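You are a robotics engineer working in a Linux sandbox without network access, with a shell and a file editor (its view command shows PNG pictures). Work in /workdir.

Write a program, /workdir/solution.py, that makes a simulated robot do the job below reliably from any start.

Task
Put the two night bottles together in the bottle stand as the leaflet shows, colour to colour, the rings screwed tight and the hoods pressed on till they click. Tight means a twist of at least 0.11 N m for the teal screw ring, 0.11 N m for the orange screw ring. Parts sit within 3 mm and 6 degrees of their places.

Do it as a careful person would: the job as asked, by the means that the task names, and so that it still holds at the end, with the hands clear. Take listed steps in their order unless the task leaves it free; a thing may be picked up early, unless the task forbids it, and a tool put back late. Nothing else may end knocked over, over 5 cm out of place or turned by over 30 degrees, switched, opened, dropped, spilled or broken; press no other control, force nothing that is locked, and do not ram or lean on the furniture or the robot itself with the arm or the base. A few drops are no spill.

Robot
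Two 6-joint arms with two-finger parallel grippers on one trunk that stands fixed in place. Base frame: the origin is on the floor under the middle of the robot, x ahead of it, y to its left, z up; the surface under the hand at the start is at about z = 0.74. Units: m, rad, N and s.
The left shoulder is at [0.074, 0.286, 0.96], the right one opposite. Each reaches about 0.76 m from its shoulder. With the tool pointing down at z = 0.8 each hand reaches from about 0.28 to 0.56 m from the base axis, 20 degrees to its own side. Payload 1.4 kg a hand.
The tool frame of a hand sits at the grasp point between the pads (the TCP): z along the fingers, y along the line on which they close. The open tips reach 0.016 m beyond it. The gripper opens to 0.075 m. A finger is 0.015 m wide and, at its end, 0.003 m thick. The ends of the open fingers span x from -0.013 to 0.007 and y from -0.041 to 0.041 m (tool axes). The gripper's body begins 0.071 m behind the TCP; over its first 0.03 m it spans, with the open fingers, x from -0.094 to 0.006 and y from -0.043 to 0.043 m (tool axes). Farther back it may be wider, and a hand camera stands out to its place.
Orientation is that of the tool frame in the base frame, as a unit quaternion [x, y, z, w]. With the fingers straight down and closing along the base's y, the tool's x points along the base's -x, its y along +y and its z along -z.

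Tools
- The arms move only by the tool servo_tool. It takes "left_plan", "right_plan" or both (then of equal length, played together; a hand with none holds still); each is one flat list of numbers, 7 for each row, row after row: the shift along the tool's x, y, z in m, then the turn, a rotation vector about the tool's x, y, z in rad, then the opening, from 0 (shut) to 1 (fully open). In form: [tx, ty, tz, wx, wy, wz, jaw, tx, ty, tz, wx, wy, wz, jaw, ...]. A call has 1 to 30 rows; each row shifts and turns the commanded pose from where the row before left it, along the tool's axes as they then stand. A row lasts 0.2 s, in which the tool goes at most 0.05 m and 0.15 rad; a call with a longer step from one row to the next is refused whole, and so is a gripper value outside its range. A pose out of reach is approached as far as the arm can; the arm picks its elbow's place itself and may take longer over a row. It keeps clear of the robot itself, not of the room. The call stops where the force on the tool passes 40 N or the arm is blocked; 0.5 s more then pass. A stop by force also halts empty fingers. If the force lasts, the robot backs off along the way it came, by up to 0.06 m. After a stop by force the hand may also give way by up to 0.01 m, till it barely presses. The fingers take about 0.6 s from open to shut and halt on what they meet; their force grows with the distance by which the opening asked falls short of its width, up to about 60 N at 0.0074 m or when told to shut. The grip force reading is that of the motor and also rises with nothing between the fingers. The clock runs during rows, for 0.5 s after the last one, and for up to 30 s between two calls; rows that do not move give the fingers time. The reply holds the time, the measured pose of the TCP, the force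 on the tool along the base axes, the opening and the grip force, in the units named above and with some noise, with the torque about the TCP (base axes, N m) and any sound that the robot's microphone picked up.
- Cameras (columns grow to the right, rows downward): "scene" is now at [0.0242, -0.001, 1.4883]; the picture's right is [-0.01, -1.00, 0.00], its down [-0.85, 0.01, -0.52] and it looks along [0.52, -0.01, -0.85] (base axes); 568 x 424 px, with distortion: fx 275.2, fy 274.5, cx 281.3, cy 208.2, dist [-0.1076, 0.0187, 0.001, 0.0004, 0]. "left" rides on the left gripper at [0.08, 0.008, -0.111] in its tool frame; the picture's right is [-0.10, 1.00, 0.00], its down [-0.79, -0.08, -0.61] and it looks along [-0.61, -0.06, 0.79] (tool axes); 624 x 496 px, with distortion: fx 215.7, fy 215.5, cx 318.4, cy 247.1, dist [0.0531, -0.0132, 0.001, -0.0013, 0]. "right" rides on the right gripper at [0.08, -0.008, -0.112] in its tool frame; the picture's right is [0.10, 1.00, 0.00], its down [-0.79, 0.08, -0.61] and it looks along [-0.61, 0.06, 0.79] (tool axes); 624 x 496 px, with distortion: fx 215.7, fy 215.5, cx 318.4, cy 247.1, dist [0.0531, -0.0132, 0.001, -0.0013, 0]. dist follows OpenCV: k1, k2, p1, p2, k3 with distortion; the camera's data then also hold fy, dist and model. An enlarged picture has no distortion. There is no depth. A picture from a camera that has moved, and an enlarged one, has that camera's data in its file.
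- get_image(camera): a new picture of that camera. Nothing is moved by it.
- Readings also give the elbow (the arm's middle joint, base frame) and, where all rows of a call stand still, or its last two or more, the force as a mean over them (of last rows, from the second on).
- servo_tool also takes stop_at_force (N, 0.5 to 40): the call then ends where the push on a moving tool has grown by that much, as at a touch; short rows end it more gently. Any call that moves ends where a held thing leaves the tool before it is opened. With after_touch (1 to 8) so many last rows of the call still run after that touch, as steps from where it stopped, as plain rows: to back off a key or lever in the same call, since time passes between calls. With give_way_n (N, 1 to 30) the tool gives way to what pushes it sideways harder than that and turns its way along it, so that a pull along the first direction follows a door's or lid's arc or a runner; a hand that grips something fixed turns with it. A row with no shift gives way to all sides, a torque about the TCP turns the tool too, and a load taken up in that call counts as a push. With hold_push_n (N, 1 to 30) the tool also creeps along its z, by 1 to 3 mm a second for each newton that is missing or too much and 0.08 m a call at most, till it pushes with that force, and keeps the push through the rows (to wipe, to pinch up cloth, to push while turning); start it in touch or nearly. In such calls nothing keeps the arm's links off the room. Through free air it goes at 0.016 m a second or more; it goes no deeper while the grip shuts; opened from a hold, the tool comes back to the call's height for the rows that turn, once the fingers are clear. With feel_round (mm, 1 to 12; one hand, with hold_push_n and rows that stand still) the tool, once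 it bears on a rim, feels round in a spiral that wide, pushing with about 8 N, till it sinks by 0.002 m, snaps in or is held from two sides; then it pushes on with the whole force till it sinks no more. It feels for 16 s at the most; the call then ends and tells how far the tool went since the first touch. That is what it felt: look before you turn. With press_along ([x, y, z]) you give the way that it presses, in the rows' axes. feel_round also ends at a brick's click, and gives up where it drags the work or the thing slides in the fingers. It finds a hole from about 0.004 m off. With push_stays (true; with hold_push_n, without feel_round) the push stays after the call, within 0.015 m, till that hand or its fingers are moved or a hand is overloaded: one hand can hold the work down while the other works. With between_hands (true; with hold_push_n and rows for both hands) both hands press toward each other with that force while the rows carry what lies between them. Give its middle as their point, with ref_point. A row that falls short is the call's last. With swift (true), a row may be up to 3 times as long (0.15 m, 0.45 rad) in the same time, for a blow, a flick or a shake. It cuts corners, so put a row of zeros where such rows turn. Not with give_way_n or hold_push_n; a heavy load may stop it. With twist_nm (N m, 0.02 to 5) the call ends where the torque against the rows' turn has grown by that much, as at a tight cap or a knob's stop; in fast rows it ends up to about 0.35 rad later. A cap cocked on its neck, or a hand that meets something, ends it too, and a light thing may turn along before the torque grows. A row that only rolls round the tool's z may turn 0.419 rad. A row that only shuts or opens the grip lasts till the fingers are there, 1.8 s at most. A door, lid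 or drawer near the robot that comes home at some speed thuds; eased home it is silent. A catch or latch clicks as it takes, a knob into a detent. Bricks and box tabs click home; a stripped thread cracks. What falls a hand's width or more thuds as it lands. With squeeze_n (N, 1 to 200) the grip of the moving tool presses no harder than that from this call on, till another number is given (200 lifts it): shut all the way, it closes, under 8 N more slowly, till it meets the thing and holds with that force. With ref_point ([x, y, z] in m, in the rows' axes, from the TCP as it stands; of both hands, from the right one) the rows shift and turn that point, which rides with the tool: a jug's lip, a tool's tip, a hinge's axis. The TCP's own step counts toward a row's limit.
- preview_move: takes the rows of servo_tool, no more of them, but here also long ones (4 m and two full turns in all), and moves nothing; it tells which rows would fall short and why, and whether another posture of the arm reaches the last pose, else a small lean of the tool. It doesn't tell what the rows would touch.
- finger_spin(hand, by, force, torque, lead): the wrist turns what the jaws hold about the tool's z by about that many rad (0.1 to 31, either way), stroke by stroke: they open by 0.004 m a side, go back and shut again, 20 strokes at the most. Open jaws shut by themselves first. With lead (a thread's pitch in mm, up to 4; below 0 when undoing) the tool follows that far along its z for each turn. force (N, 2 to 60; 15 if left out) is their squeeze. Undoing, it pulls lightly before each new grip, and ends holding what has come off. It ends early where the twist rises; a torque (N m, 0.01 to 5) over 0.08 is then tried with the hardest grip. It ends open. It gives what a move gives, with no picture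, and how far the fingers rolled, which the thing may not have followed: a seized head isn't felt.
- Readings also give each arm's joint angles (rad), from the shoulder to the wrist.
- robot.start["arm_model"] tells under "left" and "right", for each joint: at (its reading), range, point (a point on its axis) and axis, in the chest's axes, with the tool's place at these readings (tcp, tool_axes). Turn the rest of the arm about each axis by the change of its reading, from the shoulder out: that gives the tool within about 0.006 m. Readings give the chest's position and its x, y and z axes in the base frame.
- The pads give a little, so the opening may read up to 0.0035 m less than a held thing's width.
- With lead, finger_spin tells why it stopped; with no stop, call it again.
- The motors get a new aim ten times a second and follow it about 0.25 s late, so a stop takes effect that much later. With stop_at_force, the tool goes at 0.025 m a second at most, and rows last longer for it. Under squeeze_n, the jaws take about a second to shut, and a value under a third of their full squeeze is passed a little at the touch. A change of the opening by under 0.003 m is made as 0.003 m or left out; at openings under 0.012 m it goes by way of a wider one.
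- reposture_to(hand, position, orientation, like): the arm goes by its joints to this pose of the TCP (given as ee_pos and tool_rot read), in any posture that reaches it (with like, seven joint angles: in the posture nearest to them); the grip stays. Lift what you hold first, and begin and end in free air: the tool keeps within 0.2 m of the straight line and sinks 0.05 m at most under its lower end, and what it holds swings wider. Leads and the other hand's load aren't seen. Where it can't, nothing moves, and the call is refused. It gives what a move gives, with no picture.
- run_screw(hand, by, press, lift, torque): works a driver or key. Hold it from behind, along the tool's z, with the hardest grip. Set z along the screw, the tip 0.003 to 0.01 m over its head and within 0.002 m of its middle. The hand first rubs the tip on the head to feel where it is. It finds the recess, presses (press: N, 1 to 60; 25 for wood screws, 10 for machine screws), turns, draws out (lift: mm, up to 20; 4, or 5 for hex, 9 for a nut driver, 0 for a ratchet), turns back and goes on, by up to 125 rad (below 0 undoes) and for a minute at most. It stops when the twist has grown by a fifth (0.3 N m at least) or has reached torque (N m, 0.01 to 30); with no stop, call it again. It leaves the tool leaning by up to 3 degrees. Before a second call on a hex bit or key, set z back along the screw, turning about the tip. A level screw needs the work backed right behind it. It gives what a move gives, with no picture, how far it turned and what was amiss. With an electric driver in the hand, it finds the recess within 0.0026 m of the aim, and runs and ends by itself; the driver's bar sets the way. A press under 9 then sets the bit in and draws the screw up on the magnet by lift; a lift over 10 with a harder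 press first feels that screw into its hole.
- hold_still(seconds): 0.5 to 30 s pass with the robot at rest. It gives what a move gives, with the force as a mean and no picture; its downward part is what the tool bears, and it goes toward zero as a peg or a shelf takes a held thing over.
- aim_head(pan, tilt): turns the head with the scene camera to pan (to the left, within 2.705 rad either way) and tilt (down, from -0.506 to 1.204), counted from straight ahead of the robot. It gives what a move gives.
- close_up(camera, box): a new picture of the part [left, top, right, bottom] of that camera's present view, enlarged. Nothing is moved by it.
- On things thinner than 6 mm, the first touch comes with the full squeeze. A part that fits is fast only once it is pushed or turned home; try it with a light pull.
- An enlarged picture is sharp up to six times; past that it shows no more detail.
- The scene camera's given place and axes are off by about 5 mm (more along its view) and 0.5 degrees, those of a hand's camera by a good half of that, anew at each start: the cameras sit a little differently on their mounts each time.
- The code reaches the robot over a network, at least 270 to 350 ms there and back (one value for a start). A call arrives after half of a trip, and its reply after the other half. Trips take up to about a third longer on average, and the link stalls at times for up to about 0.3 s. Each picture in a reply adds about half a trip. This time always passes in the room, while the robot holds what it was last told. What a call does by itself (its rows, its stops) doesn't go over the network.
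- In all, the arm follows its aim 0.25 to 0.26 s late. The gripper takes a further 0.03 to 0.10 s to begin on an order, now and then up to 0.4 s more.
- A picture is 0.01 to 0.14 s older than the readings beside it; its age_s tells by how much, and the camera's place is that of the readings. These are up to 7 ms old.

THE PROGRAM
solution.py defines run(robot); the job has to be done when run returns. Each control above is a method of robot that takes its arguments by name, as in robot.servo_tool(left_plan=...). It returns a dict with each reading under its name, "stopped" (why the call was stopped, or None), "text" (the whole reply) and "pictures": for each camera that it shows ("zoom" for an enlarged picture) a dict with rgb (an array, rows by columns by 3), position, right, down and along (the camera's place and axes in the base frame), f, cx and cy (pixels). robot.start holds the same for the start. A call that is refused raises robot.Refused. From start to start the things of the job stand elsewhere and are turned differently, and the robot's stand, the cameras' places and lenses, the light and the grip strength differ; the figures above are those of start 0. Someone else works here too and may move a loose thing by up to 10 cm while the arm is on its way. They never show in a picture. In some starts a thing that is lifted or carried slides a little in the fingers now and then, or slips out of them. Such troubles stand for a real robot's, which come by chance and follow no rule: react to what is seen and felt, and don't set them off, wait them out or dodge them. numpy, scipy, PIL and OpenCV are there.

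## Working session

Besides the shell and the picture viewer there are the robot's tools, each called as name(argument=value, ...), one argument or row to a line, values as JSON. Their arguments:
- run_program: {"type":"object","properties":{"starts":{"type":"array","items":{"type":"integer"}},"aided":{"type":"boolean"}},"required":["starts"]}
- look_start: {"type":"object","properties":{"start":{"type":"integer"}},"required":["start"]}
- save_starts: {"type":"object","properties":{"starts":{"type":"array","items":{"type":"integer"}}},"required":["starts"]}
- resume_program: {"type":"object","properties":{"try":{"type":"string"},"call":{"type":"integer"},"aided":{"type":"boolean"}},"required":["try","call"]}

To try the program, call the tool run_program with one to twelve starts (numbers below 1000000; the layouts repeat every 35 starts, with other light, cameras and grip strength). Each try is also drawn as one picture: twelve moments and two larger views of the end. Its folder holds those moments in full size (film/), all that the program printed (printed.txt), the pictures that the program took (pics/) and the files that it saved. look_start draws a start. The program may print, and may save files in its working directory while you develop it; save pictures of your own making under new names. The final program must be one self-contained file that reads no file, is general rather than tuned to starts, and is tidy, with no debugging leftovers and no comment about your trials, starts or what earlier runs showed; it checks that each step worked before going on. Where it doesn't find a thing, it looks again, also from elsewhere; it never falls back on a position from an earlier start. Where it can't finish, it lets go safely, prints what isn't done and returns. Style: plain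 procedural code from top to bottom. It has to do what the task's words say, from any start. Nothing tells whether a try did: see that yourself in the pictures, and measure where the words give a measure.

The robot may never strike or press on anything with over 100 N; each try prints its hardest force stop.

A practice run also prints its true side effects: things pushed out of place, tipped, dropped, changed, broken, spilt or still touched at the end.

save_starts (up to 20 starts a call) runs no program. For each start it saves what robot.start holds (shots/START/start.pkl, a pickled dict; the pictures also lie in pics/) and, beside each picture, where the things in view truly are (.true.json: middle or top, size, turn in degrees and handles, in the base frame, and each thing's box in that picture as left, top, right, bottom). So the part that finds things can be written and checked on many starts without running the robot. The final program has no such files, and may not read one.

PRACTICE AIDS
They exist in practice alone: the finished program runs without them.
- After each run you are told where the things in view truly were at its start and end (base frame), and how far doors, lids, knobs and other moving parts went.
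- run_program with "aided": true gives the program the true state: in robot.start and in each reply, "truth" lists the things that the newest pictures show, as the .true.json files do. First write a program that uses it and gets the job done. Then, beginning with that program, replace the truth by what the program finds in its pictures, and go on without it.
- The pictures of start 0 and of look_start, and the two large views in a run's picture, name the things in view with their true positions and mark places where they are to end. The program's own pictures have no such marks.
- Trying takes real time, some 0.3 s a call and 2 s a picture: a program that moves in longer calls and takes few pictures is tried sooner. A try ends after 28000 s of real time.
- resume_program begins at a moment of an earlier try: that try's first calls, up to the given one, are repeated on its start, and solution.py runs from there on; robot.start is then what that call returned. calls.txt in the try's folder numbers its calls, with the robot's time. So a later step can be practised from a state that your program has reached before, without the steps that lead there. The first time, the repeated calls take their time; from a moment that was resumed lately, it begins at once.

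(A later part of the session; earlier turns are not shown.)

```bash
cd /workdir && sed -n 900,1450p solution.py
```

```text
        found.append((score.max(), grid[10:95].reshape(-1, 3)[score.argmax()], R))
    return max(found, key=lambda f: f[0])[1:]


def resting(kind, middle, tilt, heading):
    """The pose of a part that rests on the table with its middle over this point."""
    shape = SHAPES[kind]
    R = rot(np.array([-np.sin(heading), np.cos(heading), 0]) * tilt)
    foot = middle - R[:, 2] * shape.height / 2
    return np.r_[foot[:2], TABLE - (shape.skin @ R[2]).min() * (tilt > 0)], R


def silhouette(view, skin, p, R):
    """Pixels that a thing covers, pixels just outside it, and the spacing of both."""
    cell = 0.002 * view.f[0] / np.linalg.norm(p - view.p)
    uv = project(view, p + skin @ R.T) / cell
    corner = uv.min(0) - 4
    mask = np.zeros((uv.max(0) - corner + 5).astype(int), np.uint8)
    mask[tuple((uv - corner + 0.5).astype(int).T)] = 1
    mask = cv2.morphologyEx(mask, cv2.MORPH_CLOSE, np.ones((2, 2)))
    rim = cv2.dilate(mask, np.ones((5, 5))) > cv2.dilate(mask, np.ones((3, 3)))
    return [(np.argwhere(cells) + corner - 0.5) * cell for cells in (cv2.erode(mask, np.ones((3, 3))), rim)] + [cell]


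def claim(view, name):
    """Marks the pixels of a known part as explained."""
    p, R, _ = frame(name)
    if in_picture(view, p, -60):
        inside, _, cell = silhouette(view, SHAPES[S.parts[name].kind].skin, p, R)
        for u, v in inside:
            cv2.circle(view.free, (round(u), round(v)), round(2 * cell), 0, -1)
    kind = S.parts[name].kind
    if kind in PLATES and plate_pose(kind) and in_picture(view, p, -200):
        p, R = plate_pose(kind)
        corners = np.array([(x, y, z) for x in (-0.5, 0.5) for y in (-0.5, 0.5) for z in (0, 1)]) * PLATES[kind][:3]
        cv2.fillConvexPoly(view.off_plates, cv2.convexHull(project(view, p + corners @ R.T).astype(np.int32)), 0)


def cover(view, material, free, skin, p, R, reach, least_seen=0.5):
    """Slides a thing by up to reach. Returns the shifts, in m and in pixels, and how well each suits its colour."""
    shifts = np.stack(np.mgrid[-8:9, -8:9, :1], -1).reshape(-1, 3) * reach / 8
    middle = p + R @ skin.mean(0)
    pixels = (project(view, middle + shifts) - project(view, middle))[:, None]
    inside, outside = (cells[::len(cells) // 120 + 1] + pixels for cells in silhouette(view, skin, p, R)[:2])
    fill = sample(material, inside).mean(1) / np.maximum(sample(free, inside).mean(1), least_seen)
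    return shifts, pixels, fill - sample(material, outside).mean(1)


def match(view, name, middle, tilt, heading, reach):
    """Slides a resting part by up to reach, to where its colour and outline suit the picture best."""
    kind = S.parts[name].kind
    p, R = resting(kind, middle, tilt, heading)
    result = SimpleNamespace(score=0.0, view=view, name=name, middle=middle, tilt=tilt, heading=heading)
    points, tangents, _ = visible_outline(view, name, p, R)
    if len(points) >= 20:
        every = len(points) // 80 + 1
        uv, normal, _ = outline_in_picture(view, points[::every], tangents[::every])
        shifts, pixels, score = cover(view, *evidence(view, kind, S.parts[name].colour), SHAPES[kind].skin, p, R, reach)
        score *= 0.4 + 0.6 * np.minimum(edge_strength(view, uv + pixels, normal[None]) / 0.05, 1).mean(1)
        result.score, result.middle = score.max(), middle + shifts[score.argmax()]
    return result


def patches(view, material, height, radius):
    """Points at this height over the table where the picture shows a patch of the material."""
    grid = table_grid(*TABLE_AREA, 0.004) + UP * height
    mass = sample(material, project(view, grid)) * in_picture(view, grid)
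    mass = cv2.GaussianBlur(mass, (0, 0), radius * 150) - cv2.GaussianBlur(mass, (0, 0), radius * 450)
    peaks = (mass == cv2.dilate(mass, np.ones((9, 9)))) & (mass > 0.15)
    return grid[peaks][np.argsort(-mass[peaks])[:6]]


def find_holder(views):
    """Finds the tube holder by its pale silhouette, and notes its two sleeves."""
    length, width, thickness, _ = PLATES["sleeve"]
    plate = np.mgrid[-length / 2:length / 2:0.002, -width / 2:width / 2:0.002, :thickness:3j].reshape(3, -1).T
    sleeves = np.array([[-0.03, 0, 0], [0.03, 0, 0]])
    skin = np.vstack([plate, *(SHAPES["sleeve"].skin + at for at in sleeves)])
    found = [(0.0,)]
    for view in views:
        material, free = evidence(view, "sleeve")
        for peak in patches(view, material, 0.01, 0.04):
            for heading in np.radians(np.arange(0, 180, 7.5)):
                p, R = peak - UP * 0.01, rot(UP * heading)
                shifts, _, score = cover(view, material, free, skin, p, R, 0.024, least_seen=0.9)
                found.append((score.max(), p + shifts[score.argmax()], R, view))
    best = max(found, key=lambda f: f[0])
    if best[0] > 0.65:
        for colour, at in zip(COLOURS, sleeves):
            accept(f"{colour} sleeve", best[1] + best[2] @ at, np.eye(3), best[3], views)


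def refine(guess):
    for reach, swing in ((0.008, 0.14), (0.003, 0.06)):
        guess = max((match(guess.view, guess.name, guess.middle, guess.tilt, guess.heading + turn, reach)
                     for turn in ((-swing, 0, swing) if np.sin(guess.tilt) > 0.1 else (0,))), key=lambda g: g.score)
    return guess


def guesses(view, name, tilts):
    """The best match of a part at each unexplained patch of its colour, for each tilt."""
    kind, found = S.parts[name].kind, []
    for tilt in np.radians(tilts):
        p, R = resting(kind, np.zeros(3), tilt, 0)
        height = p[2] - TABLE + R[2, 2] * SHAPES[kind].height * (0.8 if kind == "tube" else 0.5)
        for peak in patches(view, evidence(view, kind, S.parts[name].colour)[0], height, SHAPES[kind].radius):
            headings = np.arange(16 if np.sin(tilt) > 0.1 else 1) * np.pi / 8
            best = max((match(view, name, peak, tilt, heading, 0.028) for heading in headings), key=lambda g: g.score)
            if best.score > 0.25:
                found.append(refine(best))
    return found


def put_resting(name, p, R):
    lying = abs(R[2, 2]) < 0.99
    put_part(name, None, p, [0.006, 0.006] + ([0.003, 0.08, 0.08] if lying else [0.0003, 0.003, 0.003]), R)


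def accept(name, p, R, view, views):
    """Notes a part that was found in one of the views, and marks it as explained in all of them."""
    put_resting(name, p, R)
    observe(view, [name])
    for other in views:
        claim(aim(other), name)


def merit(guess):
    """Weighs a guess by its colour match and by how closely its outline can be fitted."""
    put_resting(guess.name, *resting(S.parts[guess.name].kind, guess.middle, guess.tilt, guess.heading))
    fit = fit_part(guess.view, guess.name)
    S.parts[guess.name].known = False
    return guess.score + (fit.quality if fit else 0) - (0.1 if guess.tilt else 0)


def socket_spots(view, socket, twin):
    """Where a socket may be: beside its twin if that is known, else under any patch of its colour."""
    if S.parts[twin].known:
        return [frame(twin)[0] + rot(UP * angle)[:, 0] * SOCKETS_APART for angle in np.radians(np.arange(0, 360, 8))]
    material = evidence(view, "socket", S.parts[socket].colour)[0]
    return [guess.middle for guess in guesses(view, socket, (0,))] + \
        [peak for height in (0.105, 0.13) for peak in patches(view, material, height, 0.028)]


def find_stack(views):
    """Finds one socket that is partly hidden by what stands in it, by the outlines of all those parts."""
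    before, sockets, found = (S.x, S.P), [f"{colour} socket" for colour in COLOURS], [(0.0,)]
    for view, (socket, twin) in product(views, (sockets, sockets[::-1])):
        stack = stack_of(socket)
        for spot in socket_spots(aim(view), socket, twin) if stack[1:] and not S.parts[socket].known else ():
            put_resting(socket, np.r_[spot[:2], TABLE], np.eye(3))
            observe(view, stack)
            fits = [fit for fit in (fit_part(view, name) for name in stack) if fit]
            score = sum(fit.quality * fit.count for fit in fits) / (40 + sum(fit.count for fit in fits))
            found.append((score, socket, frame(socket)[0], view))
            S.x, S.P, S.parts[socket].known = before[0].copy(), before[1].copy(), False
    best = max(found, key=lambda f: f[0])
    if best[0] > 0.5:
        accept(*best[1:3], np.eye(3), best[3], views)


def search_kind(views, kind, tilts, least):
    missing = [name for name, part in S.parts.items() if part.kind == kind and not part.known]
    found = [guess for view in views for name in missing for guess in guesses(view, name, tilts)]
    while found:
        best = max(found, key=lambda g: g.score)
        if best.score < least:
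            break
        if len(tilts) > 1:
            best = max((g for g in found if g.name == best.name and g.score > best.score - 0.15), key=merit)
        accept(best.name, *resting(kind, best.middle, best.tilt, best.heading), best.view, views)
        found = [refine(g) if np.linalg.norm((g.middle - best.middle)[:2]) < 0.1 else g
                 for g in found if g.name != best.name]


def search(views):
    """Looks in these views for all the parts whose place is not known, the clear ones first."""
    for view in views:
        view.maps = material_maps(aim(view))
        view.free, view.off_plates = np.ones((2, *view.size[::-1]), np.float32)
        cv2.fillPoly(view.free, [project(view, leaflet_corners()).astype(np.int32)], 0)
        for name in S.parts:
            if located(name):
                claim(view, name)
    for _ in COLOURS:
        find_stack(views)
    for kind in ("socket", "hood", "ring", "tube", "teat", "bottle"):
        search_kind(views, kind, (0,), 0.85)
    if plate_pose("sleeve") is None:
        find_holder(views)
    for kind in ("socket", "hood", "ring", "tube", "bottle", "teat"):
        search_kind(views, kind, (0, *TILTS.get(kind, ())), 0.6)


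def plate_pose(kind):
    """The middle and the axes of the plate under the sockets or the sleeves; None if it is not known."""
    if not all(S.parts[f"{colour} {kind}"].known for colour in COLOURS):
        return None
    a, b = (frame(f"{colour} {kind}")[0] for colour in COLOURS)
    R = rot(UP * np.arctan2(b[1] - a[1], b[0] - a[0]))
    return (a + b) / 2 - R[:, 1] * (0.006 if kind == "socket" else 0), R


def leaflet_corners():
    p, R = S.leaflet
    return p + np.array([(LEAFLET[0] * up, LEAFLET[1] / 2 * side, LEAFLET[2] * up)
                         for up, side in ((0, 1), (0, -1), (1, -1), (1, 1))]) @ R.T


# ---------------------------------------------------------------- planning

AZIMUTHS = np.radians(np.arange(0, 360, 10))
CRUISE = TABLE + 0.118      # over this height the hands clear whatever stands loose on the table
FAR = 0.03                  # clearances are not worked out beyond this


def piece_points(slabs, spacing):
    """Points on the surface of a convex piece of the gripper."""
    points = []
    for a, b in zip(slabs, slabs[1:]):
        for t in np.linspace(0, 1, int(abs(a[0] - b[0]) / spacing) + 2):
            z, x0, x1, y0, y1 = np.add(np.multiply(a, 1 - t), np.multiply(b, t))
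            xs, ys = (np.linspace(low, high, int((high - low) / spacing) + 2) for low, high in ((x0, x1), (y0, y1)))
            points += [(x, y, z) for x in xs for y in ys if t == 0 or x in xs[[0, -1]] or y in ys[[0, -1]]]
    return np.array(points) / 1000


FINGER_POINTS = np.vstack([piece_points(slabs, spacing) for slabs, spacing in zip(FINGER_PIECES, (6, 10, 22))])
BODY_POINTS = np.vstack([piece_points(slabs, 16) for slabs in BODY_PIECES])


def gripper_points(opening):
    finger = FINGER_POINTS + [0, opening / 2, 0]
    return np.vstack([finger, finger * [1, -1, 1], BODY_POINTS]).astype(np.float32)


def part_distance(kind, local):
    table = SHAPES[kind].distance
    r = np.minimum(np.hypot(local[..., 0], local[..., 1]) * 1000 + 0.5, table.shape[1] - 1)
    return table[np.clip(local[..., 2] * 1000 + 40.5, 0, len(table) - 1).astype(int), r.astype(int)]


def free_distance(points, skip=()):
    """How far points are from the nearest obstacle over the table, up to FAR."""
    flat = points.reshape(-1, 3)
    x, y, z = np.ascontiguousarray(flat.T)
    distance = np.minimum(np.maximum(x - 0.18, z - 0.9), FAR)
    distance = np.minimum(distance, np.maximum(np.hypot(x - 0.06, np.abs(y) - 0.3) - 0.07, z - 1.02))
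    if S.leaflet is not None:
        depth, across, height = ((flat - S.leaflet[0]) @ S.leaflet[1]).T
        face = (height * LEAFLET[0] - depth * LEAFLET[2]) / np.hypot(LEAFLET[0], LEAFLET[2])
        distance = np.minimum(distance, np.max([face, np.abs(across) - LEAFLET[1] / 2, height - LEAFLET[2]], 0) - 0.006)
    for kind, (length, width, thickness, corner) in PLATES.items():
        if plate_pose(kind):
            p, R = plate_pose(kind)
            near = np.flatnonzero(z < TABLE + thickness + FAR)
            local = (flat[near] - p) @ R
            aside = np.linalg.norm(np.maximum(np.abs(local[:, :2]) - [length / 2, width / 2] + corner, 0), axis=1)
            distance[near] = np.minimum(distance[near], np.maximum(aside - corner, local[:, 2] - thickness))
    for name, part in S.parts.items():
        if located(name) and name not in skip and part.parent not in SIDE:
            p, R, _ = frame(name)
            shape = SHAPES[part.kind]
            middle, bound = p + R[:, 2] * shape.height / 2, np.hypot(shape.radius, shape.height / 2) + FAR
            near = np.flatnonzero((np.abs(x - middle[0]) < bound) & (np.abs(y - middle[1]) < bound)
                                  & (z < middle[2] + bound))
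            distance[near] = np.minimum(distance[near], part_distance(part.kind, (flat[near] - p) @ R))
    return distance.reshape(points.shape[:-1])


def placed(points, p, R):
    """Points of the tool frame in the base frame, for each of the poses p, R."""
    return p[..., None, :].astype(np.float32) + points @ np.swapaxes(R, -1, -2).astype(np.float32)


def reach_margin(hand, p, R):
    """How far the arm is from its nearest limit at these poses, in rad, allowing for its readings' error."""
    offsets, _, tool_shift, tool_turn, base_shift = np.split(S.x[S.block[hand]], [6, 9, 12, 15])
    joints, spare = solve_arm(hand, p - R @ tool_shift - base_shift, R @ rot(-tool_turn))
    return np.minimum(np.minimum(joints - offsets - JOINT_LOW, JOINT_HIGH - joints + offsets).min(-1), spare * 4.5)


def way_in(R):
    """The direction, nearest to the vertical, in which open jaws can leave what lies between them."""
    return unit(UP - R[..., 1] * R[..., 2:, 1])


def hover_rise(hand, p, R, least):
    """How far over p the tool hovers: by least, and on to the cruising height as far as the arm reaches."""
    heights = np.linspace(max(least, CRUISE - p[2] - (moving_points(hand) @ R[2]).min()), least, 8)
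    margins = reach_margin(hand, p + heights[:, None] * UP, np.broadcast_to(R, (8, 3, 3)))
    return heights[np.argmax(np.minimum(margins, 0.08))]


def grip_table(grip):
    """Tool poses for a grip, in the part's frame, by lean and azimuth."""
    height, width, _, leans = GRIPS[grip]
    R = tool_axes(AZIMUTHS, leans[:, None])
    overlap = np.minimum(0.003 + 0.005 * ramp(np.abs(leans), 0.8, 1.5), width / 3)
    on_axis = np.stack([0.0007 + 0.003 * np.sin(leans), 0 * leans, 0.016 - overlap], -1)
    p = -np.einsum("laij,lj->lai", R, on_axis)
    p[..., 2] = height - (R[..., 2, :] @ np.array([[0.0065, 0, 0.016], [-0.005, 0, 0.016]]).T).min(-1)
    return p, R


def rate(hand, p, R, opening, rise, skip):
    """The cost of working at each of these tool poses and of rising from it; infinite where it can't be done."""
    way = way_in(R)
    margin = np.min([reach_margin(hand, p + shift, R) for shift in (-0.004 * UP, way * 0.04, UP * rise)], 0)
    points = gripper_points(opening)
    need = np.interp(points[:, 2], [-0.06, 0.01], [0.007, 0.002])
    over_table = (p[..., 2:] + R[..., 2, :] @ points.T - TABLE - need).min(-1)
    able = (margin > 0.03) & (way[..., 2] > 0.5) & (R[..., 2, 2] < 0.1) & (over_table > -0.0035)
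    path = p[able][:, None] + way[able][:, None] * np.array([0, 0.012, 0.03, 0.055])[:, None]
    cloud = placed(points, path, R[able][:, None])
    room = (free_distance(cloud, skip) - need).min((1, 2), initial=FAR)
    room = np.minimum(room, np.maximum(4 * over_table[able], over_table[able] - 0.0015) + 0.002)
    slant = np.arccos(np.clip(-R[able][:, 2, 2], -1, 1))
    cost = np.full(able.shape, np.inf)
    tightness = np.where(room > -0.007, 2 * ramp(-room, -0.014, 0) ** 2 + 2000 * np.maximum(-room, 0), np.inf)
    cost[able] = (tightness + 0.06 / (margin[able] - 0.025) + slant * (slant + 0.3 + (R[able][:, 2, 0] > 0))
                  + 2 * R[able][:, 2, 1] ** 2 + 0.1 * np.abs(solve_arm(hand, p[able], R[able])[0][:, 5]))
    return cost


def jaw_widths(grip):
    """Openings for going round a part: a roomy one and one for tight places."""
    widest = 2 * SHAPES[grip].radius if grip in SHAPES else 0
    return min(OPEN, max(GRIPS[grip][1] + 0.022, widest + 0.014)), GRIPS[grip][1] + 0.009


def stack_of(name):
    """The socket that a part belongs on, and what is seated there."""
    names = [f"{S.parts[name].colour} {kind}" for kind in SEATS]
    return [f"{S.parts[name].colour} socket", *(other for other in names if S.parts[other].seated and other != name)]


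def seat_of(name):
    """A part's place on the stand: its pose there, what it rests on and goes down past, and how far."""
    below, height, depth, close = SEATS[S.parts[name].kind]
    base = f"{S.parts[name].colour} {below}"
    return SimpleNamespace(pose=lambda: (frame(base)[0] + UP * height, np.eye(3)), base=base, support=stack_of(name),
                           depth=depth, close=close, cost=0.0)


def spot_for(p, R, height, cost):
    """A place over the table, in the form that seat_of gives, with the cost of the work that is left from there."""
    return SimpleNamespace(pose=lambda: (p + UP * height, R), support=[], depth=0.02, cost=cost + 100 * height)


def rate_grips(hand, grip, pose, opening, rise, skip):
    """The cost of each tool pose of grip_table on a part at this pose."""
    p, R = grip_table(grip)
    return rate(hand, pose[0] + p @ pose[1].T, pose[1] @ R, opening, rise, skip)


def cheapest(plans):
    return min((plan for plan in plans if plan and np.isfinite(plan.cost)), key=lambda plan: plan.cost, default=None)


def rate_picks(name, pose, grips):
    """The cost of every way to pick up a part at this pose, by hand, grip and opening."""
    skip = [name, *stack_of(name)] if S.parts[name].parent in S.parts else [name]
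    return {(hand, grip, opening): rate_grips(hand, grip, pose, opening, 0.045, skip) + extra
            for hand in SIDE for grip in grips for opening, extra in zip(jaw_widths(grip), (0, 0.8))}


def plan_move(name, picks, place):
    """The best of these picks for taking a part to the place; None if there is none."""
    plans, there = [], {}
    for (hand, grip, opening), cost in picks.items():
        if np.isfinite(cost).any():
            if (hand, grip) not in there:
                there[hand, grip] = rate_grips(hand, grip, place.pose(), jaw_widths(grip)[1], place.depth + 0.015,
                                               [name, *place.support]).min(1, keepdims=True)
            total = cost + there[hand, grip] + place.cost
            best = np.unravel_index(total.argmin(), total.shape)
            plans.append(SimpleNamespace(cost=total[best], hand=hand, grip=grip, opening=opening, index=best))
    return cheapest(plans)


def free_spots(name):
    """Points on the table that have room round them, the best first."""
    grid = table_grid((0.3, 0.56), (-0.42, 0.43), 0.02).reshape(-1, 3)
    room = np.full(len(grid), 0.13)
    for other, part in S.parts.items():
        if other != name and part.known and part.parent is None:
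            size = {"socket": 0.06, "sleeve": 0.04}.get(part.kind, 0.03)
            room = np.minimum(room, np.linalg.norm((grid - middle_of(other))[:, :2], axis=1) - size)
    merit, spots = room - 0.15 * np.linalg.norm(grid - [0.42, 0, TABLE], axis=1), []
    while len(spots) < 5 and merit.max() > -0.01:
        spots.append(grid[merit.argmax()])
        merit[np.linalg.norm(grid - spots[-1], axis=1) < 0.12] = -1
    return spots


def stopovers(name):
    """Places where a part can be let go on the table, by the cost of taking it on from there to its seat."""
    kind, stops = S.parts[name].kind, []
    for spot, (tilt, ways) in product(free_spots(name), RELEASES[kind].items()):
        for heading in np.radians(np.arange(0, 360, 30)):
            if tilt or not heading:
                pose = resting(kind, spot, np.radians(tilt), heading)
                onward = plan_move(name, rate_picks(name, pose, [kind]), seat_of(name))
                cost = onward.cost + 0.5 if onward else 20 + tilt / 30
            stops += [spot_for(*resting(kind, spot, np.radians(held), heading), height, cost + abs(held - tilt) / 30)
                      for held, height in ways if held or not heading]
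    return sorted(stops, key=lambda stop: stop.cost)


def plan_pick(name):
    """How to pick a part up (None: no way), and where to put it down first if that grip won't do for its seat."""
    kind, pose = S.parts[name].kind, frame(name)[:2]
    picks = rate_picks(name, pose, [kind])
    best, stops = plan_move(name, picks, seat_of(name)), None
    if best is None or best.cost > 4.5 + 4 * S.parts[name].put_downs:
        picks.update(rate_picks(name, pose, SPARE_GRIPS.get(kind, ())))
        least = min(cost.min() for cost in picks.values())
        candidates = stopovers(name) if least + 2 < (best.cost if best else np.inf) else []
        for stop in candidates:
            plan = plan_move(name, picks, stop) if best is None or least + stop.cost + 0.5 < best.cost else None
            if plan and (best is None or plan.cost < best.cost):
                best, stops = plan, candidates
    return best, stops


def held_by(hand):
    return next((name for name, part in S.parts.items() if part.known and part.parent == hand), None)


def moving_points(hand):
    """Points of the gripper and of what it holds, in the tool frame."""
    points, name = gripper_points(S.reply[hand + "_opening"]), held_by(hand)
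    if name is None:
        return points
    (p, R, _), (foot, axes, _) = frame(hand), frame(name)
    return np.vstack([points, (foot + SHAPES[S.parts[name].kind].skin[::17] @ axes.T - p) @ R]).astype(np.float32)


def raised(hand, p, R, rise):
    """The joints' readings for a pose that is raised, and drawn towards the shoulder as far as that takes."""
    spots = p + UP * rise + np.arange(0, 0.25 if rise else 0.01, 0.01)[:, None] * unit((shoulder(hand) - p) * [1, 1, 0])
    margins = reach_margin(hand, spots, np.broadcast_to(R, (len(spots), 3, 3)))
    joints = solve_arm(hand, *reading_for(hand, spots[np.argmax(np.minimum(margins, 0.06))], R))[0]
    return np.clip(joints, JOINT_LOW + 0.02, JOINT_HIGH - 0.02)


def plan_route(hand, p, R):
    """Poses to command for a path to p, R that is straight in the joints, by way of higher poses if need be."""
    (now, turned, _), read, routes = frame(hand), S.arms[hand].read, []
    points = ((placed(moving_points(hand), now, turned) - read[0]) @ read[1]).astype(np.float32)
    for first, second in ((0, 0), (0.03, 0.03), (0.07, 0), (0, 0.07), (0.07, 0.07), (0.12, 0.12), (0.18, 0.18)):
        stations = [S.arms[hand].joints, raised(hand, now, turned, first), raised(hand, p, R, second),
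                    raised(hand, p, R, 0)]
        joints = np.vstack([np.linspace(a, b, int(np.abs(b - a).max() / 0.03) + 2)
                            for a, b in zip(stations, stations[1:])])
        spots, axes = (np.array(column) for column in zip(*(arm_frames(hand, q)[2:] for q in joints)))
        cloud = placed(points, spots, axes)
        room = np.minimum(free_distance(cloud), cloud[..., 2] - CRUISE + FAR).min(1)
        steps = np.maximum(np.linalg.norm(np.diff(spots, axis=0), axis=1), 0.3 * np.abs(np.diff(joints, axis=0)).max(1))
        gone = np.r_[0, np.cumsum(steps)]
        wanted = np.minimum(np.minimum(room[0] + 0.2 * gone, room[-1] + 0.2 * (gone[-1] - gone)) - 0.004, 0.022)
        marks = np.searchsorted(gone, np.linspace(0, gone[-1], int(gone[-1] / 0.03) + 2)[1:-1])
        routes.append(((room - wanted).min(), [(spots[i], axes[i]) for i in [*marks, -1]]))
        if routes[-1][0] >= 0:
            break
    return max(routes, key=lambda route: route[0])[1]


# ---------------------------------------------------------------- keeping track of the parts

PLAINLY = 0.55      # a part shows plainly if this share of its outline lies on edges


def missing():
    return [name for name, part in S.parts.items() if not part.known and part.kind != "sleeve"]


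def fallen(name):
    """Whether a part is on the table, but not upright."""
    return S.parts[name].known and S.parts[name].parent is None and frame(name)[1][2, 2] < 0.95


def forget(name):
    """Notes that the place of a part is no longer known, nor that of its twin on the same plate."""
    kind = S.parts[name].kind
    for lost in [f"{colour} {kind}" for colour in COLOURS] if kind in PLATES else [name]:
        S.parts[lost].known, S.parts[lost].seated, S.parts[lost].parent = False, False, None


def observe_all(view, names):
    """Takes in these parts. If a hand's picture shows them badly, that hand may be far from where it is read."""
    before, results = (S.x, S.P), []
    for number in range(len(names) + 1 if view.camera in SIDE else 1):
        S.x, S.P = before[0].copy(), before[1].copy()
        if number:
            loosen(view.camera + " posture", 4 * POSTURE_ERROR)
        first = max(number - 1, 0)
        fits = observe(view, names[first:] + names[:first])
        results.append((np.mean([fit.quality for fit in fits.values()] or [1]) - 0.08 * bool(number), fits, S.x, S.P))
        if results[-1][0] > PLAINLY:
            break
    _, fits, S.x, S.P = max(results, key=lambda result: result[0])
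    return fits


def check_table(view):
    """Takes in the parts on the table and the stand, and forgets those that should show plainly but don't."""
    distances = {name: np.linalg.norm(middle_of(name) - view.p) for name, part in S.parts.items()
                 if located(name) and part.parent not in SIDE and in_picture(view, middle_of(name), -40)}
    faint = [name for name, part in S.parts.items() if part.seated and part.kind in ("tube", "teat")]
    fits = observe_all(view, sorted(distances, key=lambda name: (name in faint, distances[name])))
    stand_shows = any(fit.good for name, fit in fits.items() if S.parts[name].kind == "socket")
    for name, fit in fits.items():
        part = S.parts[name]
        plain = fit.share > 0.55 and view.f[0] / distances[name] > 500 and not (part.kind == "socket" and stand_shows)
        if plain and fit.quality < 0.25 and part.parent is None and (view.camera == "scene" or part.doubts < 2):
            part.doubts += 1
            forget(name)


def survey():
    """Finds the parts with the head's camera, and any that it doesn't show with the hands' cameras."""
    for hand in SIDE:
        park(hand)
    S.leaflet = find_leaflet(whole_view("scene"))
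    tiles = [enlarged_view("scene", np.array([0.47, y, TABLE]), 0.27) for y in (0.33, 0, -0.33)]
    for tile in tiles:
        check_table(tile)
    lost = missing()
    search(tiles)
    for name in lost:
        if fallen(name) or (S.parts[name].known and S.parts[name].attempts > 1):
            view = enlarged_view("scene", middle_of(name), 0.07)
            find_rest(name, [view])
            check_table(view)
    for hand, side in SIDE.items():
        for x, y, azimuth in ((0.33, 0.42, -0.5), (0.4, 0.2, -0.3), (0.37, 0.03, -0.7), (0.3, 0.1, -1.3)):
            if missing() and held_by(hand) is None:
                travel(hand, np.array([x, y * side, 0.97]), tool_axes(azimuth * side, 0.2))
                search([whole_view(hand)])
        park(hand)
    S.surveyed = True


def look_round(hand):
    """Checks with the hand's camera that the things on the table are still where they were."""
    before = missing()
    check_table(whole_view(hand))
    lost = [name for name in missing() if name not in before]
    require(not lost, "no longer in the same place: " + ", ".join(lost))
```

```bash
cd /workdir && sed -n 1450,2005p solution.py
```

```text
def keeps_apart(hand, q, busy):
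    """Whether an arm stays clear of these points on its way to the joint angles q."""
    body = np.vstack([np.vstack([arm_balls(hand, at), placed(gripper_points(OPEN)[::9], *arm_frames(hand, at)[2:])])
                      for at in np.linspace(q, S.arms[hand].joints, 8, endpoint=False)])
    return np.linalg.norm(body[:, None] - busy, axis=-1).min() > 0.17


def has_room(hand, p, R):
    """Whether an open hand can stand at this pose with ease."""
    return reach_margin(hand, p, R) > 0.15 and free_distance(placed(gripper_points(OPEN)[::3], p, R)).min() > 0.025


def watch(hand, name):
    """Takes the idle hand to where its camera sees the work on a part across the view of the working hand."""
    eye, work = OTHER[hand], middle_of(name) * [1, 1, 0] + UP * (TABLE + 0.1)
    own = unit(work - aim(S.whole[hand]).p)
    busy = np.vstack([arm_balls(hand, S.arms[hand].joints), placed(moving_points(hand)[::9], *frame(hand)[:2])])
    marks = work + np.array([(x, y, z) for x in (-1, 1) for y in (-1, 1) for z in (-3, -1, 0.5, 1.5, 2.5)]) * 0.02
    here = [other for other in S.parts if located(other) and np.linalg.norm((middle_of(other) - work)[:2]) < 0.04]
    stations = []
    for bearing, distance, askance, lean in product(SIDE[hand] * np.radians(np.arange(20, 161, 10)),
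                                                    (0.26, 0.33, 0.42), (0, 0.6, -0.6, 0.85, -0.85), (0.3, 0.6, 0.9)):
        p = work + [-distance * np.cos(bearing), -distance * np.sin(bearing), 0.1]
        R = tool_axes(bearing + askance, lean)
        if has_room(eye, p, R):
            camera = p + R @ S.arms[eye].mount[0]
            hidden = (hidden_by_gripper(p, R, OPEN, marks, camera, True) | hidden_by_arm(hand, marks, camera, False)
                      | hidden_by_parts(marks, camera, here))
            across = np.linalg.norm(np.cross(own, unit(work - camera)))
            stations.append((across - distance - 2 * hidden.mean() - 0.2 * abs(askance) - 0.1 * abs(lean - 0.6), p, R))
    for _, p, R in sorted(stations, key=lambda station: -station[0]):
        if keeps_apart(eye, solve_arm(eye, p, R)[0], busy):
            S.arms[eye].jaw = 1.0
            travel(eye, p, R)
            look_round(eye)
            S.arms[eye].watching = True
            return


def close_views(hand, name):
    """Enlarged pictures of a part, from the other hand if it watches, and from the working hand."""
    middle, views = middle_of(name), []
    if S.arms[OTHER[hand]].watching:
        half = (middle[2] - TABLE) / 2
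        views.append(enlarged_view(OTHER[hand], middle - UP * (half - 0.02), half + 0.025))
    radius = max(0.055, SHAPES[S.parts[name].kind].height * 0.75)
    return [*views, enlarged_view(hand, middle - UP * 0.01, radius)]


def freedoms(name, shift, swing):
    """The ways in which a part can move, as changes of its state. In the jaws it moves along the pads only."""
    part, foot = S.parts[name], S.x[S.block[name]][:3]
    if part.parent in SIDE:
        return np.vstack([np.eye(5)[[0, 2]] * shift, np.r_[np.cross([0, 1, 0], foot - [0, 0, 0.01]), 0, 1] * swing])
    a, b = part.R[:, :2].T * (SHAPES[part.kind].height / 2 if fallen(name) else GRIPS[part.kind][0])
    return np.vstack([np.eye(3, 5) * shift, np.r_[b, 1, 0] * swing, np.r_[-a, 0, 1] * swing])


def refit(name, views, moves, guesses, least=0.0, enough=0.68):
    """Fits a part that may have made these moves, also from other first guesses until a fit is good enough.

    Returns how well it shows. If that is no more than least, it returns 0 and changes nothing."""
    block, before, results = S.block[name], (S.x, S.P), []
    for spread, offset, handicap in [(0.2, 0, 0), (1, 0, 0.03), *((0.6, guess, 0.07) for guess in guesses)]:
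        S.x, S.P = before[0].copy(), before[1].copy()
        S.x[block] += offset
        S.P[block, block] += spread ** 2 * moves.T @ moves
        for view in views:
            observe(view, [name])
        fits = [fit for fit in (fit_part(view, name) for view in views) if fit]
        score = np.mean([fit.quality - 0.01 * fit.surprise for fit in fits] or [0]) - handicap
        results.append((score, max((fit.quality for fit in fits if fit.good), default=0), S.x, S.P))
        if len(results) > 1 and max(result[0] for result in results) > enough:
            break
    _, quality, *best = max(results, key=lambda result: result[0])
    S.x, S.P = best if quality > least else before
    return quality if quality > least else 0.0


def refit_askew(name, views, least):
    """Fits a part from first guesses that are tilted every way. On the stand, a tilted part also rides higher."""
    shift, swing, reach, lift, enough = (0.004, 0.14, 3.5, 0, 0.85) if fallen(name) else (0.01, 0.2, 4.5, 0.36, 0.68)
    moves = freedoms(name, shift, swing)
    tilts = sorted((np.hypot(a, b), a, b) for a, b in product(range(-4, 5), repeat=2))
    return refit(name, views, moves, [[0, 0, lift * size, a, b] @ moves for size, a, b in tilts if size < reach],
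                 least, enough)


def find_rest(name, views):
    """Tries a part on the table in every pose that it can rest in, and takes one that suits the pictures clearly
    better than the present one. Returns how well the part then shows."""
    part, middle, before = S.parts[name], middle_of(name), (S.x, S.P)

    def quality():
        return np.mean([fit.quality for fit in (fit_part(view, name) for view in views) if fit] or [0])

    results = [(max(quality() + 0.15, 0.42), *before, part.R)]
    for tilt in np.radians((0, PROPPED, *TILTS[part.kind])):
        for heading in np.radians(np.arange(0, 360 if np.sin(tilt) > 0.1 else 1, 15)):
            S.x, S.P = before[0].copy(), before[1].copy()
            put_resting(name, *resting(part.kind, middle, tilt, heading))
            for view in views:
                observe(view, [name])
            results.append((quality(), S.x, S.P, part.R))
    _, S.x, S.P, part.R = max(results, key=lambda result: result[0])
    return refit_askew(name, views, 0.4) if fallen(name) else refit(name, views, freedoms(name, 0.002, 0.01), [])


def look_closely(hand, name, shift, swing, support=()):
    """Fits the support, and a part that may have shifted and swung, in enlarged pictures. Returns how well it shows.

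    A part that shows badly may rest otherwise on the table than it seemed, or lie askew on the stand."""
    views = close_views(hand, name)
    fits = [fit for view in views for fit in (observe if view.camera == hand else observe_all)(view, support).values()]
    if fits and not any(fit.good for fit in fits):
        forget(support[0])
        raise Setback("the stand is not where it was")
    moves = freedoms(name, shift, swing)
    quality = refit(name, views, moves, 2 * np.r_[moves, -moves])
    if S.parts[name].parent is None and quality < 0.45:
        return find_rest(name, views)
    if quality > PLAINLY or not support or S.parts[name].seated or S.parts[name].parent not in S.parts:
        return quality
    return refit_askew(name, views, PLAINLY) or quality


def look_for(hand, name, shift, swing, support=()):
    """Looks closely at a part that is not held, and gives it up for lost if it does not show."""
    quality = look_closely(hand, name, shift, swing, support)
    if not quality:
        forget(name)
        raise Setback(f"the {name} is not where it should be")
    return quality


# ---------------------------------------------------------------- picking and placing

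def go_over(hand, p, R, least):
    """Parks the other hand, takes this one to hover over the pose, and looks round."""
    park(OTHER[hand])
    travel(hand, p + UP * hover_rise(hand, p, R, least), R)
    look_round(hand)


def close_on(hand, grip):
    """Shuts the jaws. Returns how much wider they stand than the part should let them: 0 if they have it."""
    _, width, squeeze, _ = GRIPS[grip]
    set_jaws(hand, 0, rest=6, squeeze_n=squeeze)
    spare = S.reply[hand + "_opening"] - width
    return spare - np.clip(spare, -max(0.0035, width * (0.28 if grip.startswith(SOFT) else 0.1)), 0.002)


def take_hold(hand, name, grip):
    """Notes that a part now rides with the hand, square between the pads."""
    (p, R, _), (foot, axes, _) = frame(hand), frame(name)
    across, axis = np.array([0.0, 1, 0]), unit(axes[:, 2] @ R * [1, 0, 1])
    put_part(name, hand, (foot - p) @ R * [1, 0, 1], [0.001, 0.0003, 0.001, 0.008, 0.02],
             np.stack([np.cross(across, axis), across, axis], -1))
    S.parts[name].grip = grip


def pick(name, plan):
    hand, below = plan.hand, S.parts[name].parent
    offset, hold = (table[plan.index] for table in grip_table(plan.grip))
    way, axis = way_in(frame(name)[1] @ hold), frame(name)[1][:, 2]

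    def goal(short=0.0):
        foot, axes, _ = frame(name)
        p, R = foot + axes @ offset + way * short, axes @ hold
        lowest = placed(gripper_points(plan.opening), p, R)[:, 2].min()
        return p + UP * max(0, TABLE + 0.001 - lowest), R

    def look(shift, swing):
        (look_closely if below else look_for)(hand, name, shift, swing)
        require(frame(name)[1][:, 2] @ axis > 0.98, f"the {name} lies otherwise than it seemed")

    S.arms[hand].jaw = plan.opening / OPEN
    loosen(name, [0.003, 0.003, 0, 0, 0])
    go_over(hand, *goal(0.045), 0.005)
    require(approach(hand, lambda: goal(0.045), UP, 0, 0.015), f"the fingers meet something over the {name}")
    look(0.003, 0.08)
    require(approach(hand, goal, way, 0.022, 0.015), f"the fingers meet something at the {name}")
    look(0.002, 0.03)
    approach(hand, goal, way, 0.008, 0.007)
    for short in (0, 0.0025):
        look(0.0015, 0.02)
        line_up(hand, lambda: goal(short), way, 0, 0.0013)
        spare = close_on(hand, plan.grip)
        if spare <= 0 or short:
            break
        set_jaws(hand, plan.opening, rest=4)
        rise(hand, 0.012, way)
    require(spare == 0, f"the jaws did not close on the {name} as they should")
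    take_hold(hand, name, plan.grip)
    rise(hand, hover_rise(hand, *frame(hand)[:2], seat_of(name).depth + 0.01 if below else 0.04))


def carrying_pose(hand, name, foot, axes, spin):
    """The tool pose that has the held part at foot, axes, with the jaws turned by spin about its axis."""
    (p, R, _), (own_foot, own_axes, _) = frame(hand), frame(name)
    across = R[:, 1] @ own_axes
    M = axes @ rot(UP * (spin - np.arctan2(-across[0], across[1]))) @ own_axes.T
    return foot + M @ (p - own_foot), M @ R


def plan_carry(hand, name, place):
    """The best way to hold a part at a place in the present grip: its cost, and the tool's goal as a function."""
    p, R = map(np.array, zip(*(carrying_pose(hand, name, *place.pose(), spin) for spin in AZIMUTHS)))
    cost = rate(hand, p, R, jaw_widths(S.parts[name].grip)[1], place.depth + 0.015, place.support)
    return SimpleNamespace(cost=cost.min() + place.cost, place=place,
                           goal=lambda: carrying_pose(hand, name, *place.pose(), AZIMUTHS[cost.argmin()]))


def misfit(name):
    """How far a part is off its seat: aside, upwards, and in tilt."""
    foot, axes, _ = frame(name)
    miss = foot + (axes[:, 2] - UP) * GRIPS[S.parts[name].kind][0] - seat_of(name).pose()[0]
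    return np.array([np.linalg.norm(miss[:2]), miss[2], np.arccos(min(1, axes[2, 2]))])


def sits_right(name):
    """Whether a part is in its place. Of a hood, whose outline is faint, the click tells more than the picture."""
    part = S.parts[name]
    if part.kind == "hood":
        return part.clicked and np.all(np.abs(misfit(name)) < 2 * SITS_RIGHT)
    return np.all(np.abs(misfit(name)) < SITS_RIGHT)


def lose_hold(name):
    """Notes that a part has left the hand. If it was over its seat, that is where it is looked for first."""
    base = seat_of(name).base
    over_seat = located(base) and misfit(name)[0] < 0.02
    forget(name)
    if over_seat:
        put_part(name, base, UP * SEATS[S.parts[name].kind][1], [0.0005] * 3 + [0.005] * 2)


def let_go(hand, name):
    """Opens the jaws and lifts the hand clear."""
    unload(hand)
    set_jaws(hand, jaw_widths(S.parts[name].grip)[1] + 0.004, rest=4)
    lose_hold(name)
    rise(hand, 0.05, way_in(frame(hand)[1]))


def put_down(name, places=None):
    """Puts a held part down on a free spot of the table, so that it can be picked up in another grip."""
    hand = S.parts[name].parent
    carry = cheapest(plan_carry(hand, name, place) for place in places or stopovers(name))
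    require(carry is not None, f"there is no room to put the {name} down")
    go_over(hand, *carry.goal(), 0.035)
    look_closely(hand, name, 0.003, 0.08)
    approach(hand, carry.goal, UP, 0.012, 0.012)
    approach(hand, carry.goal, UP, 0.001, 0.004)
    let_go(hand, name)
    S.parts[name].put_downs += 1


def bring(hand, name, carry):
    """Carries the held part over its seat and lowers it into it.

    A teat or ring that is down rights itself when it is let go; lifted again, a ring would take the bottle along."""
    goal, place = carry.goal, carry.place
    down = [0.008, 0.0045, 0.2] if S.parts[name].kind in ("teat", "ring") else [0.005, 0.0045, 0.09]

    def aside():
        """The goal, shifted against the way in which the wrist gives, so that a rim that catches slides in."""
        p, R = goal()
        return p + (braced(hand, p, R, 0.45)[0] - p) * [1, 1, 0], R

    go_over(hand, *goal(), place.depth + 0.015)
    watch(hand, name)
    require(look_closely(hand, name, 0.003, 0.08, place.support), f"the {name} does not show in the {hand} hand")
    if place.depth > place.close + 0.02:
        line_up(hand, goal, UP, place.depth + 0.004, 0.003)
    for _ in range(3):
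        require(approach(hand, goal, UP, place.close + 0.013, 0.012), f"the {name} meets something on its way down")
        look_closely(hand, name, 0.002, 0.05, place.support)
        line_up(hand, aside, UP, place.close + 0.002, 0.001)
        approach(hand, goal, UP, 0, 0.005, steer=0)
        look_closely(hand, name, 0.002, 0.07, place.support)
        if np.all(misfit(name) < down):
            return
        rise(hand, max(0.01, place.close + 0.022 - misfit(name)[1]))
    raise Setback(f"the {name} does not go down into its place")


def press_home(hand):
    """Presses the held hood down, harder and harder, till it clicks."""
    set_jaws(hand, 0, squeeze_n=45)
    for _ in range(10):
        if S.clicks or upward_force(hand) > 32:
            break
        bear_down(hand, 5)


def note_seated(name):
    """Notes that a part is in its place. A ring is still to be screwed tight, and a hood to be inspected."""
    part, base, spot = S.parts[name], seat_of(name).base, UP * SEATS[S.parts[name].kind][1]
    part.seated, part.done = True, part.kind not in ("ring", "hood")
    if part.kind == "teat":
        put_part(name, base, spot + S.x[S.block[name]][:3] * [1, 1, 0], [0.0007, 0.0007, 0.0003, 0.005, 0.005])
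    else:
        put_part(name, base, spot, [0.0003, 0.0003, 0.001 if part.kind == "ring" else 0.0002, 0.002, 0.002])


def seat(name, carry):
    """Puts a held part in its place on the stand, and checks by eye or by its click that it sits right."""
    part, support = S.parts[name], carry.place.support
    hand = part.parent
    loosen(support[0], [0.001, 0.001, 0, 0, 0])
    S.clicks = 0
    bring(hand, name, carry)
    if part.kind == "hood":
        press_home(hand)
        part.clicked |= S.clicks > 0
    let_go(hand, name)
    loosen(support[0], [0.0007, 0.0007, 0, 0, 0])
    if part.kind == "hood":
        require(part.clicked, f"the {name} did not click")
    else:
        look_for(hand, name, 0.002, 0.09, support)
        require(sits_right(name), f"the {name} sits askew")
    note_seated(name)


def look_over(name, shift, swing):
    """Has both hands look from close by at a part on the stand. Returns how well it shows."""
    plan = plan_pick(name)[0]
    require(plan is not None, f"the {name} can't be reached")
    offset, hold = (table[plan.index] for table in grip_table(plan.grip))
    foot, axes, _ = frame(name)
    go_over(plan.hand, foot + axes @ offset, axes @ hold, 0.06)
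    watch(plan.hand, name)
    return look_for(plan.hand, name, shift, swing, stack_of(name))


def look_down_on(name):
    """Has a hand look from close by at a part on the table that seems to offer no grip."""
    p, R, _ = frame(name)
    marks, stations = p + SHAPES[S.parts[name].kind].skin[::29] @ R.T, []
    for hand, azimuth, lean in product(SIDE, AZIMUTHS, (-0.4, 0.0)):
        R, (offset, turn) = tool_axes(azimuth, lean), S.arms[hand].mount
        p = middle_of(name) - 0.16 * R @ turn[:, 2]
        if has_room(hand, p, R):
            hidden = hidden_by_parts(marks, p + R @ offset, [name]).mean()
            stations.append((hidden - 0.2 * reach_margin(hand, p, R), hand, p, R))
    require(stations, f"the {name} can't be reached")
    _, hand, p, R = min(stations, key=lambda station: station[0])
    S.arms[hand].jaw = 1.0
    go_over(hand, p, R, 0)
    look_for(hand, name, 0.004, 0.08)


def fit_in(name):
    """Takes a part from wherever it is to its place on the stand, or to where it can be gripped better."""
    part, stops = S.parts[name], None
    require(part.known, f"the {name} is not to be seen")
    if part.parent in S.parts:
        plain = look_over(name, 0.003, 0.08) > PLAINLY and misfit(name)[1] > -SITS_RIGHT[1]
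        if plain and sits_right(name):
            return note_seated(name)
        if part.kind == "teat" and not plain:       # a tube's bare top looks somewhat like a teat's foot
            forget(name)
            raise Setback(f"the {name} is not on its tube")
    if part.parent not in SIDE:
        plan, stops = plan_pick(name)
        if plan is None:
            look_down_on(name)
            plan, stops = plan_pick(name)
        require(plan is not None, f"the {name} can't be reached")
        pick(name, plan)
    elif part.attempts % 3 == 0:
        stops = stopovers(name)
    carry = plan_carry(part.parent, name, seat_of(name))
    if stops or np.isinf(carry.cost):
        put_down(name, stops)
    else:
        seat(name, carry)


# ---------------------------------------------------------------- screwing

def plan_strokes(name):
    """The hand, the lean and the range of azimuths that turn a ring best."""
    p, R = grip_table("ring's flange")
    p, leans, plans = p + seat_of(name).pose()[0] - UP * 0.002, GRIPS["ring's flange"][3], []
    for hand in SIDE:
        cost = rate(hand, p, R, OPEN, 0.05, [name, *stack_of(name)]) + 12 * (leans[:, None] - 0.2) ** 2
        for lean, start, count in product(range(len(leans)), range(len(AZIMUTHS)), range(5, 19)):
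            worst = cost[lean, (start - np.arange(count + 1)) % len(AZIMUTHS)].max()
            plans.append(SimpleNamespace(cost=worst + 18 / (count - 2), hand=hand, lean=lean, start=AZIMUTHS[start],
                                         sweep=AZIMUTHS[count]))
    best = cheapest(plans)
    require(best is not None, f"the {name} can't be reached for turning")
    return best


def press(hand, force):
    """Presses straight down with this force."""
    bear_down(hand, force - max(upward_force(hand), 0))
    play(hand, [], rest=6, hold_push_n=force, press_along=(-UP @ S.arms[hand].command[1]).tolist())


def screw_on(name):
    """Screws a ring down in strokes. The push keeps the bottle from turning along, and limits the twist."""
    plan, support = plan_strokes(name), stack_of(name)
    hand, (offset, hold) = plan.hand, (table[plan.lean, 0] for table in grip_table("ring's flange"))

    def goal(turned=0.0):
        spin = rot(UP * (plan.start - turned))
        return frame(name)[0] + spin @ offset, spin @ hold

    def turned_so_far():
        across = frame(hand)[1][:, 1]
        return (plan.start - np.arctan2(-across[0], across[1]) + 1) % (2 * np.pi) - 1

    def swing(last, force, **options):
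        """Takes the tool round the ring's axis, from where it is."""
        angles = np.linspace(turned_so_far(), last, int(abs(last - turned_so_far()) / 0.095) + 2)
        poses = [braced(hand, *reading_for(hand, *goal(angle)), force) for angle in angles]
        p = S.arms[hand].command[0]
        if force:
            options.update(turn=0.1, hold_push_n=force, press_along=(-UP @ poses[0][1]).tolist())
        return play(hand, [(p + spot - poses[0][0], axes) for spot, axes in poses[1:]], **options)

    def measure_height():
        loosen(name, [0, 0, 0.001, 0, 0])
        loosen(support[0], [0.0007, 0.0007, 0, 0, 0])
        require(look_closely(hand, name, 0.0005, 0.01, support), f"the {name} does not show on its bottle")
        return S.x[S.block[name]][2]

    S.arms[hand].jaw = 1.0
    go_over(hand, *goal(), 0.05)
    watch(hand, name)
    approach(hand, goal, UP, 0.012, 0.013)
    for _ in range(int(14 / plan.sweep) + 3):
        measure_height()
        line_up(hand, goal, UP, 0, 0.002)
        require(close_on(hand, "ring's flange") == 0, f"the jaws did not close on the {name} as they should")
        press(hand, 16)
        reply = swing(plan.sweep - 0.35, 16, rest=0, twist_nm=0.15)
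        S.x[S.block[name]][2] -= THREAD_PITCH * turned_so_far() / (2 * np.pi)
        twist = 0.0
        if "torque" in (reply["stopped"] or ""):
            press(hand, 16)
            twist = swing(turned_so_far() + 0.35, 16, rest=0)[hand + "_ft_torque"][2]
        unload(hand)
        set_jaws(hand, OPEN, rest=3)
        rise(hand, 0.008)
        if twist > 0.17 and measure_height() < TIGHT_HEIGHT + 0.0012:
            S.parts[name].done = True
            return rise(hand, 0.045)
        check_move(hand, swing(0, 0, rest=4))
    raise Setback(f"the {name} does not get tight")


# ---------------------------------------------------------------- the job

def inspect(name):
    """Looks whether a hood still stands over its socket: with the head's camera, and in doubt from close by."""
    part, support = S.parts[name], stack_of(name)
    for hand in SIDE:
        park(hand)
    loosen(support[0], [0.001, 0.001, 0, 0, 0])
    fit = observe(enlarged_view("scene", middle_of(name) - UP * 0.05, 0.11), [support[0], name]).get(name)
    if fit is None or not fit.good:
        look_over(name, 0.01, 0.15)
        part.seated = sits_right(name)
        require(part.seated, f"the {name} no longer sits right")
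    part.done = True


def back_off():
    """Opens a hand that holds no part, and lifts both hands clear of the table."""
    for hand, arm in S.arms.items():
        if arm.jaw == 0:
            unload(hand)
            play(hand, [], rest=6)
            if slipped(hand):
                lose_hold(held_by(hand))
            if not held_by(hand):
                set_jaws(hand, S.reply[hand + "_opening"] + 0.014, rest=3)
        p, R, _ = frame(hand)
        crowded = free_distance(placed(moving_points(hand), p, R)).min() < 0.012
        nudge(hand, UP * hover_rise(hand, p, R, 0.04 * crowded), step=0.012)


def attempt(step, *arguments):
    """Takes a step. After a setback it says what happened, and gets the hands clear for a new look at the table."""
    try:
        step(*arguments)
    except (Setback, S.robot.Refused) as setback:
        print(setback)
        S.surveyed = False
        back_off()


def get_ready():
    """Turns the head to the table, and has each hand's camera look at its fingers till they show well."""
    call("aim_head", pan=0.0, tilt=1.02)
    for hand in SIDE:
        for y in (0.45, 0.35, 0.25):
            travel(hand, np.array([0.25, y * SIDE[hand], 1.0]), tool_axes(0, 0))
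            picture = S.robot.close_up(camera=hand, box=[230, 170, 430, 330])["pictures"]["zoom"]
            if observe_fingers(take_in(hand, picture)):
                break


def share_out(a, b):
    """Tubes and teats have no colour: gives each bottle the one that is easier to bring to it."""
    picks = [rate_picks(name, frame(name)[:2], [S.parts[name].kind]) for name in (a, b)]
    plans = [plan_move(name, source, seat_of(name)) for name in (a, b) for source in picks]
    costs = [plan.cost if plan else 20 for plan in plans]
    if costs[1] + costs[2] < costs[0] + costs[3]:
        S.block[a], S.block[b], S.parts[a].R, S.parts[b].R = S.block[b], S.block[a], S.parts[b].R, S.parts[a].R


def still_to_do():
    """The parts that are not yet fitted, in the leaflet's order."""
    return [f"{colour} {kind}" for kind in SEATS for colour in COLOURS if not S.parts[f"{colour} {kind}"].done]


def next_step():
    """Works on one part of the kind whose turn it is: the one that is begun, else the one tried less often."""
    kind = S.parts[still_to_do()[0]].kind
    parts = {name: S.parts[name] for name in still_to_do() if S.parts[name].kind == kind}
    name = min(parts, key=lambda n: (kind == "hood" and parts[n].seated, parts[n].parent is None, parts[n].attempts))
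    parts[name].attempts += 1
    if missing() or not S.surveyed:
        survey()
    require(plate_pose("socket") is not None, "the stand is not to be seen")
    if kind in ("tube", "teat") and sum(part.known and part.parent is None for part in parts.values()) == 2:
        share_out(*parts)
    if not parts[name].seated:
        fit_in(name)
    elif kind == "ring":
        screw_on(name)
    else:
        inspect(name)


def run(robot):
    cv2.setNumThreads(1)
    S.robot, S.surveyed = robot, False
    start_filter(robot.start)
    attempt(get_ready)
    while still_to_do() and max(S.parts[name].attempts for name in still_to_do()) < MOST_ATTEMPTS:
        attempt(next_step)
    for hand in [*SIDE] * 2:
        if held_by(hand):
            attempt(put_down, held_by(hand))
        attempt(park, hand)
    print("Not done: " + ", ".join(still_to_do()) if still_to_do() else "Both bottles are put together.")
```

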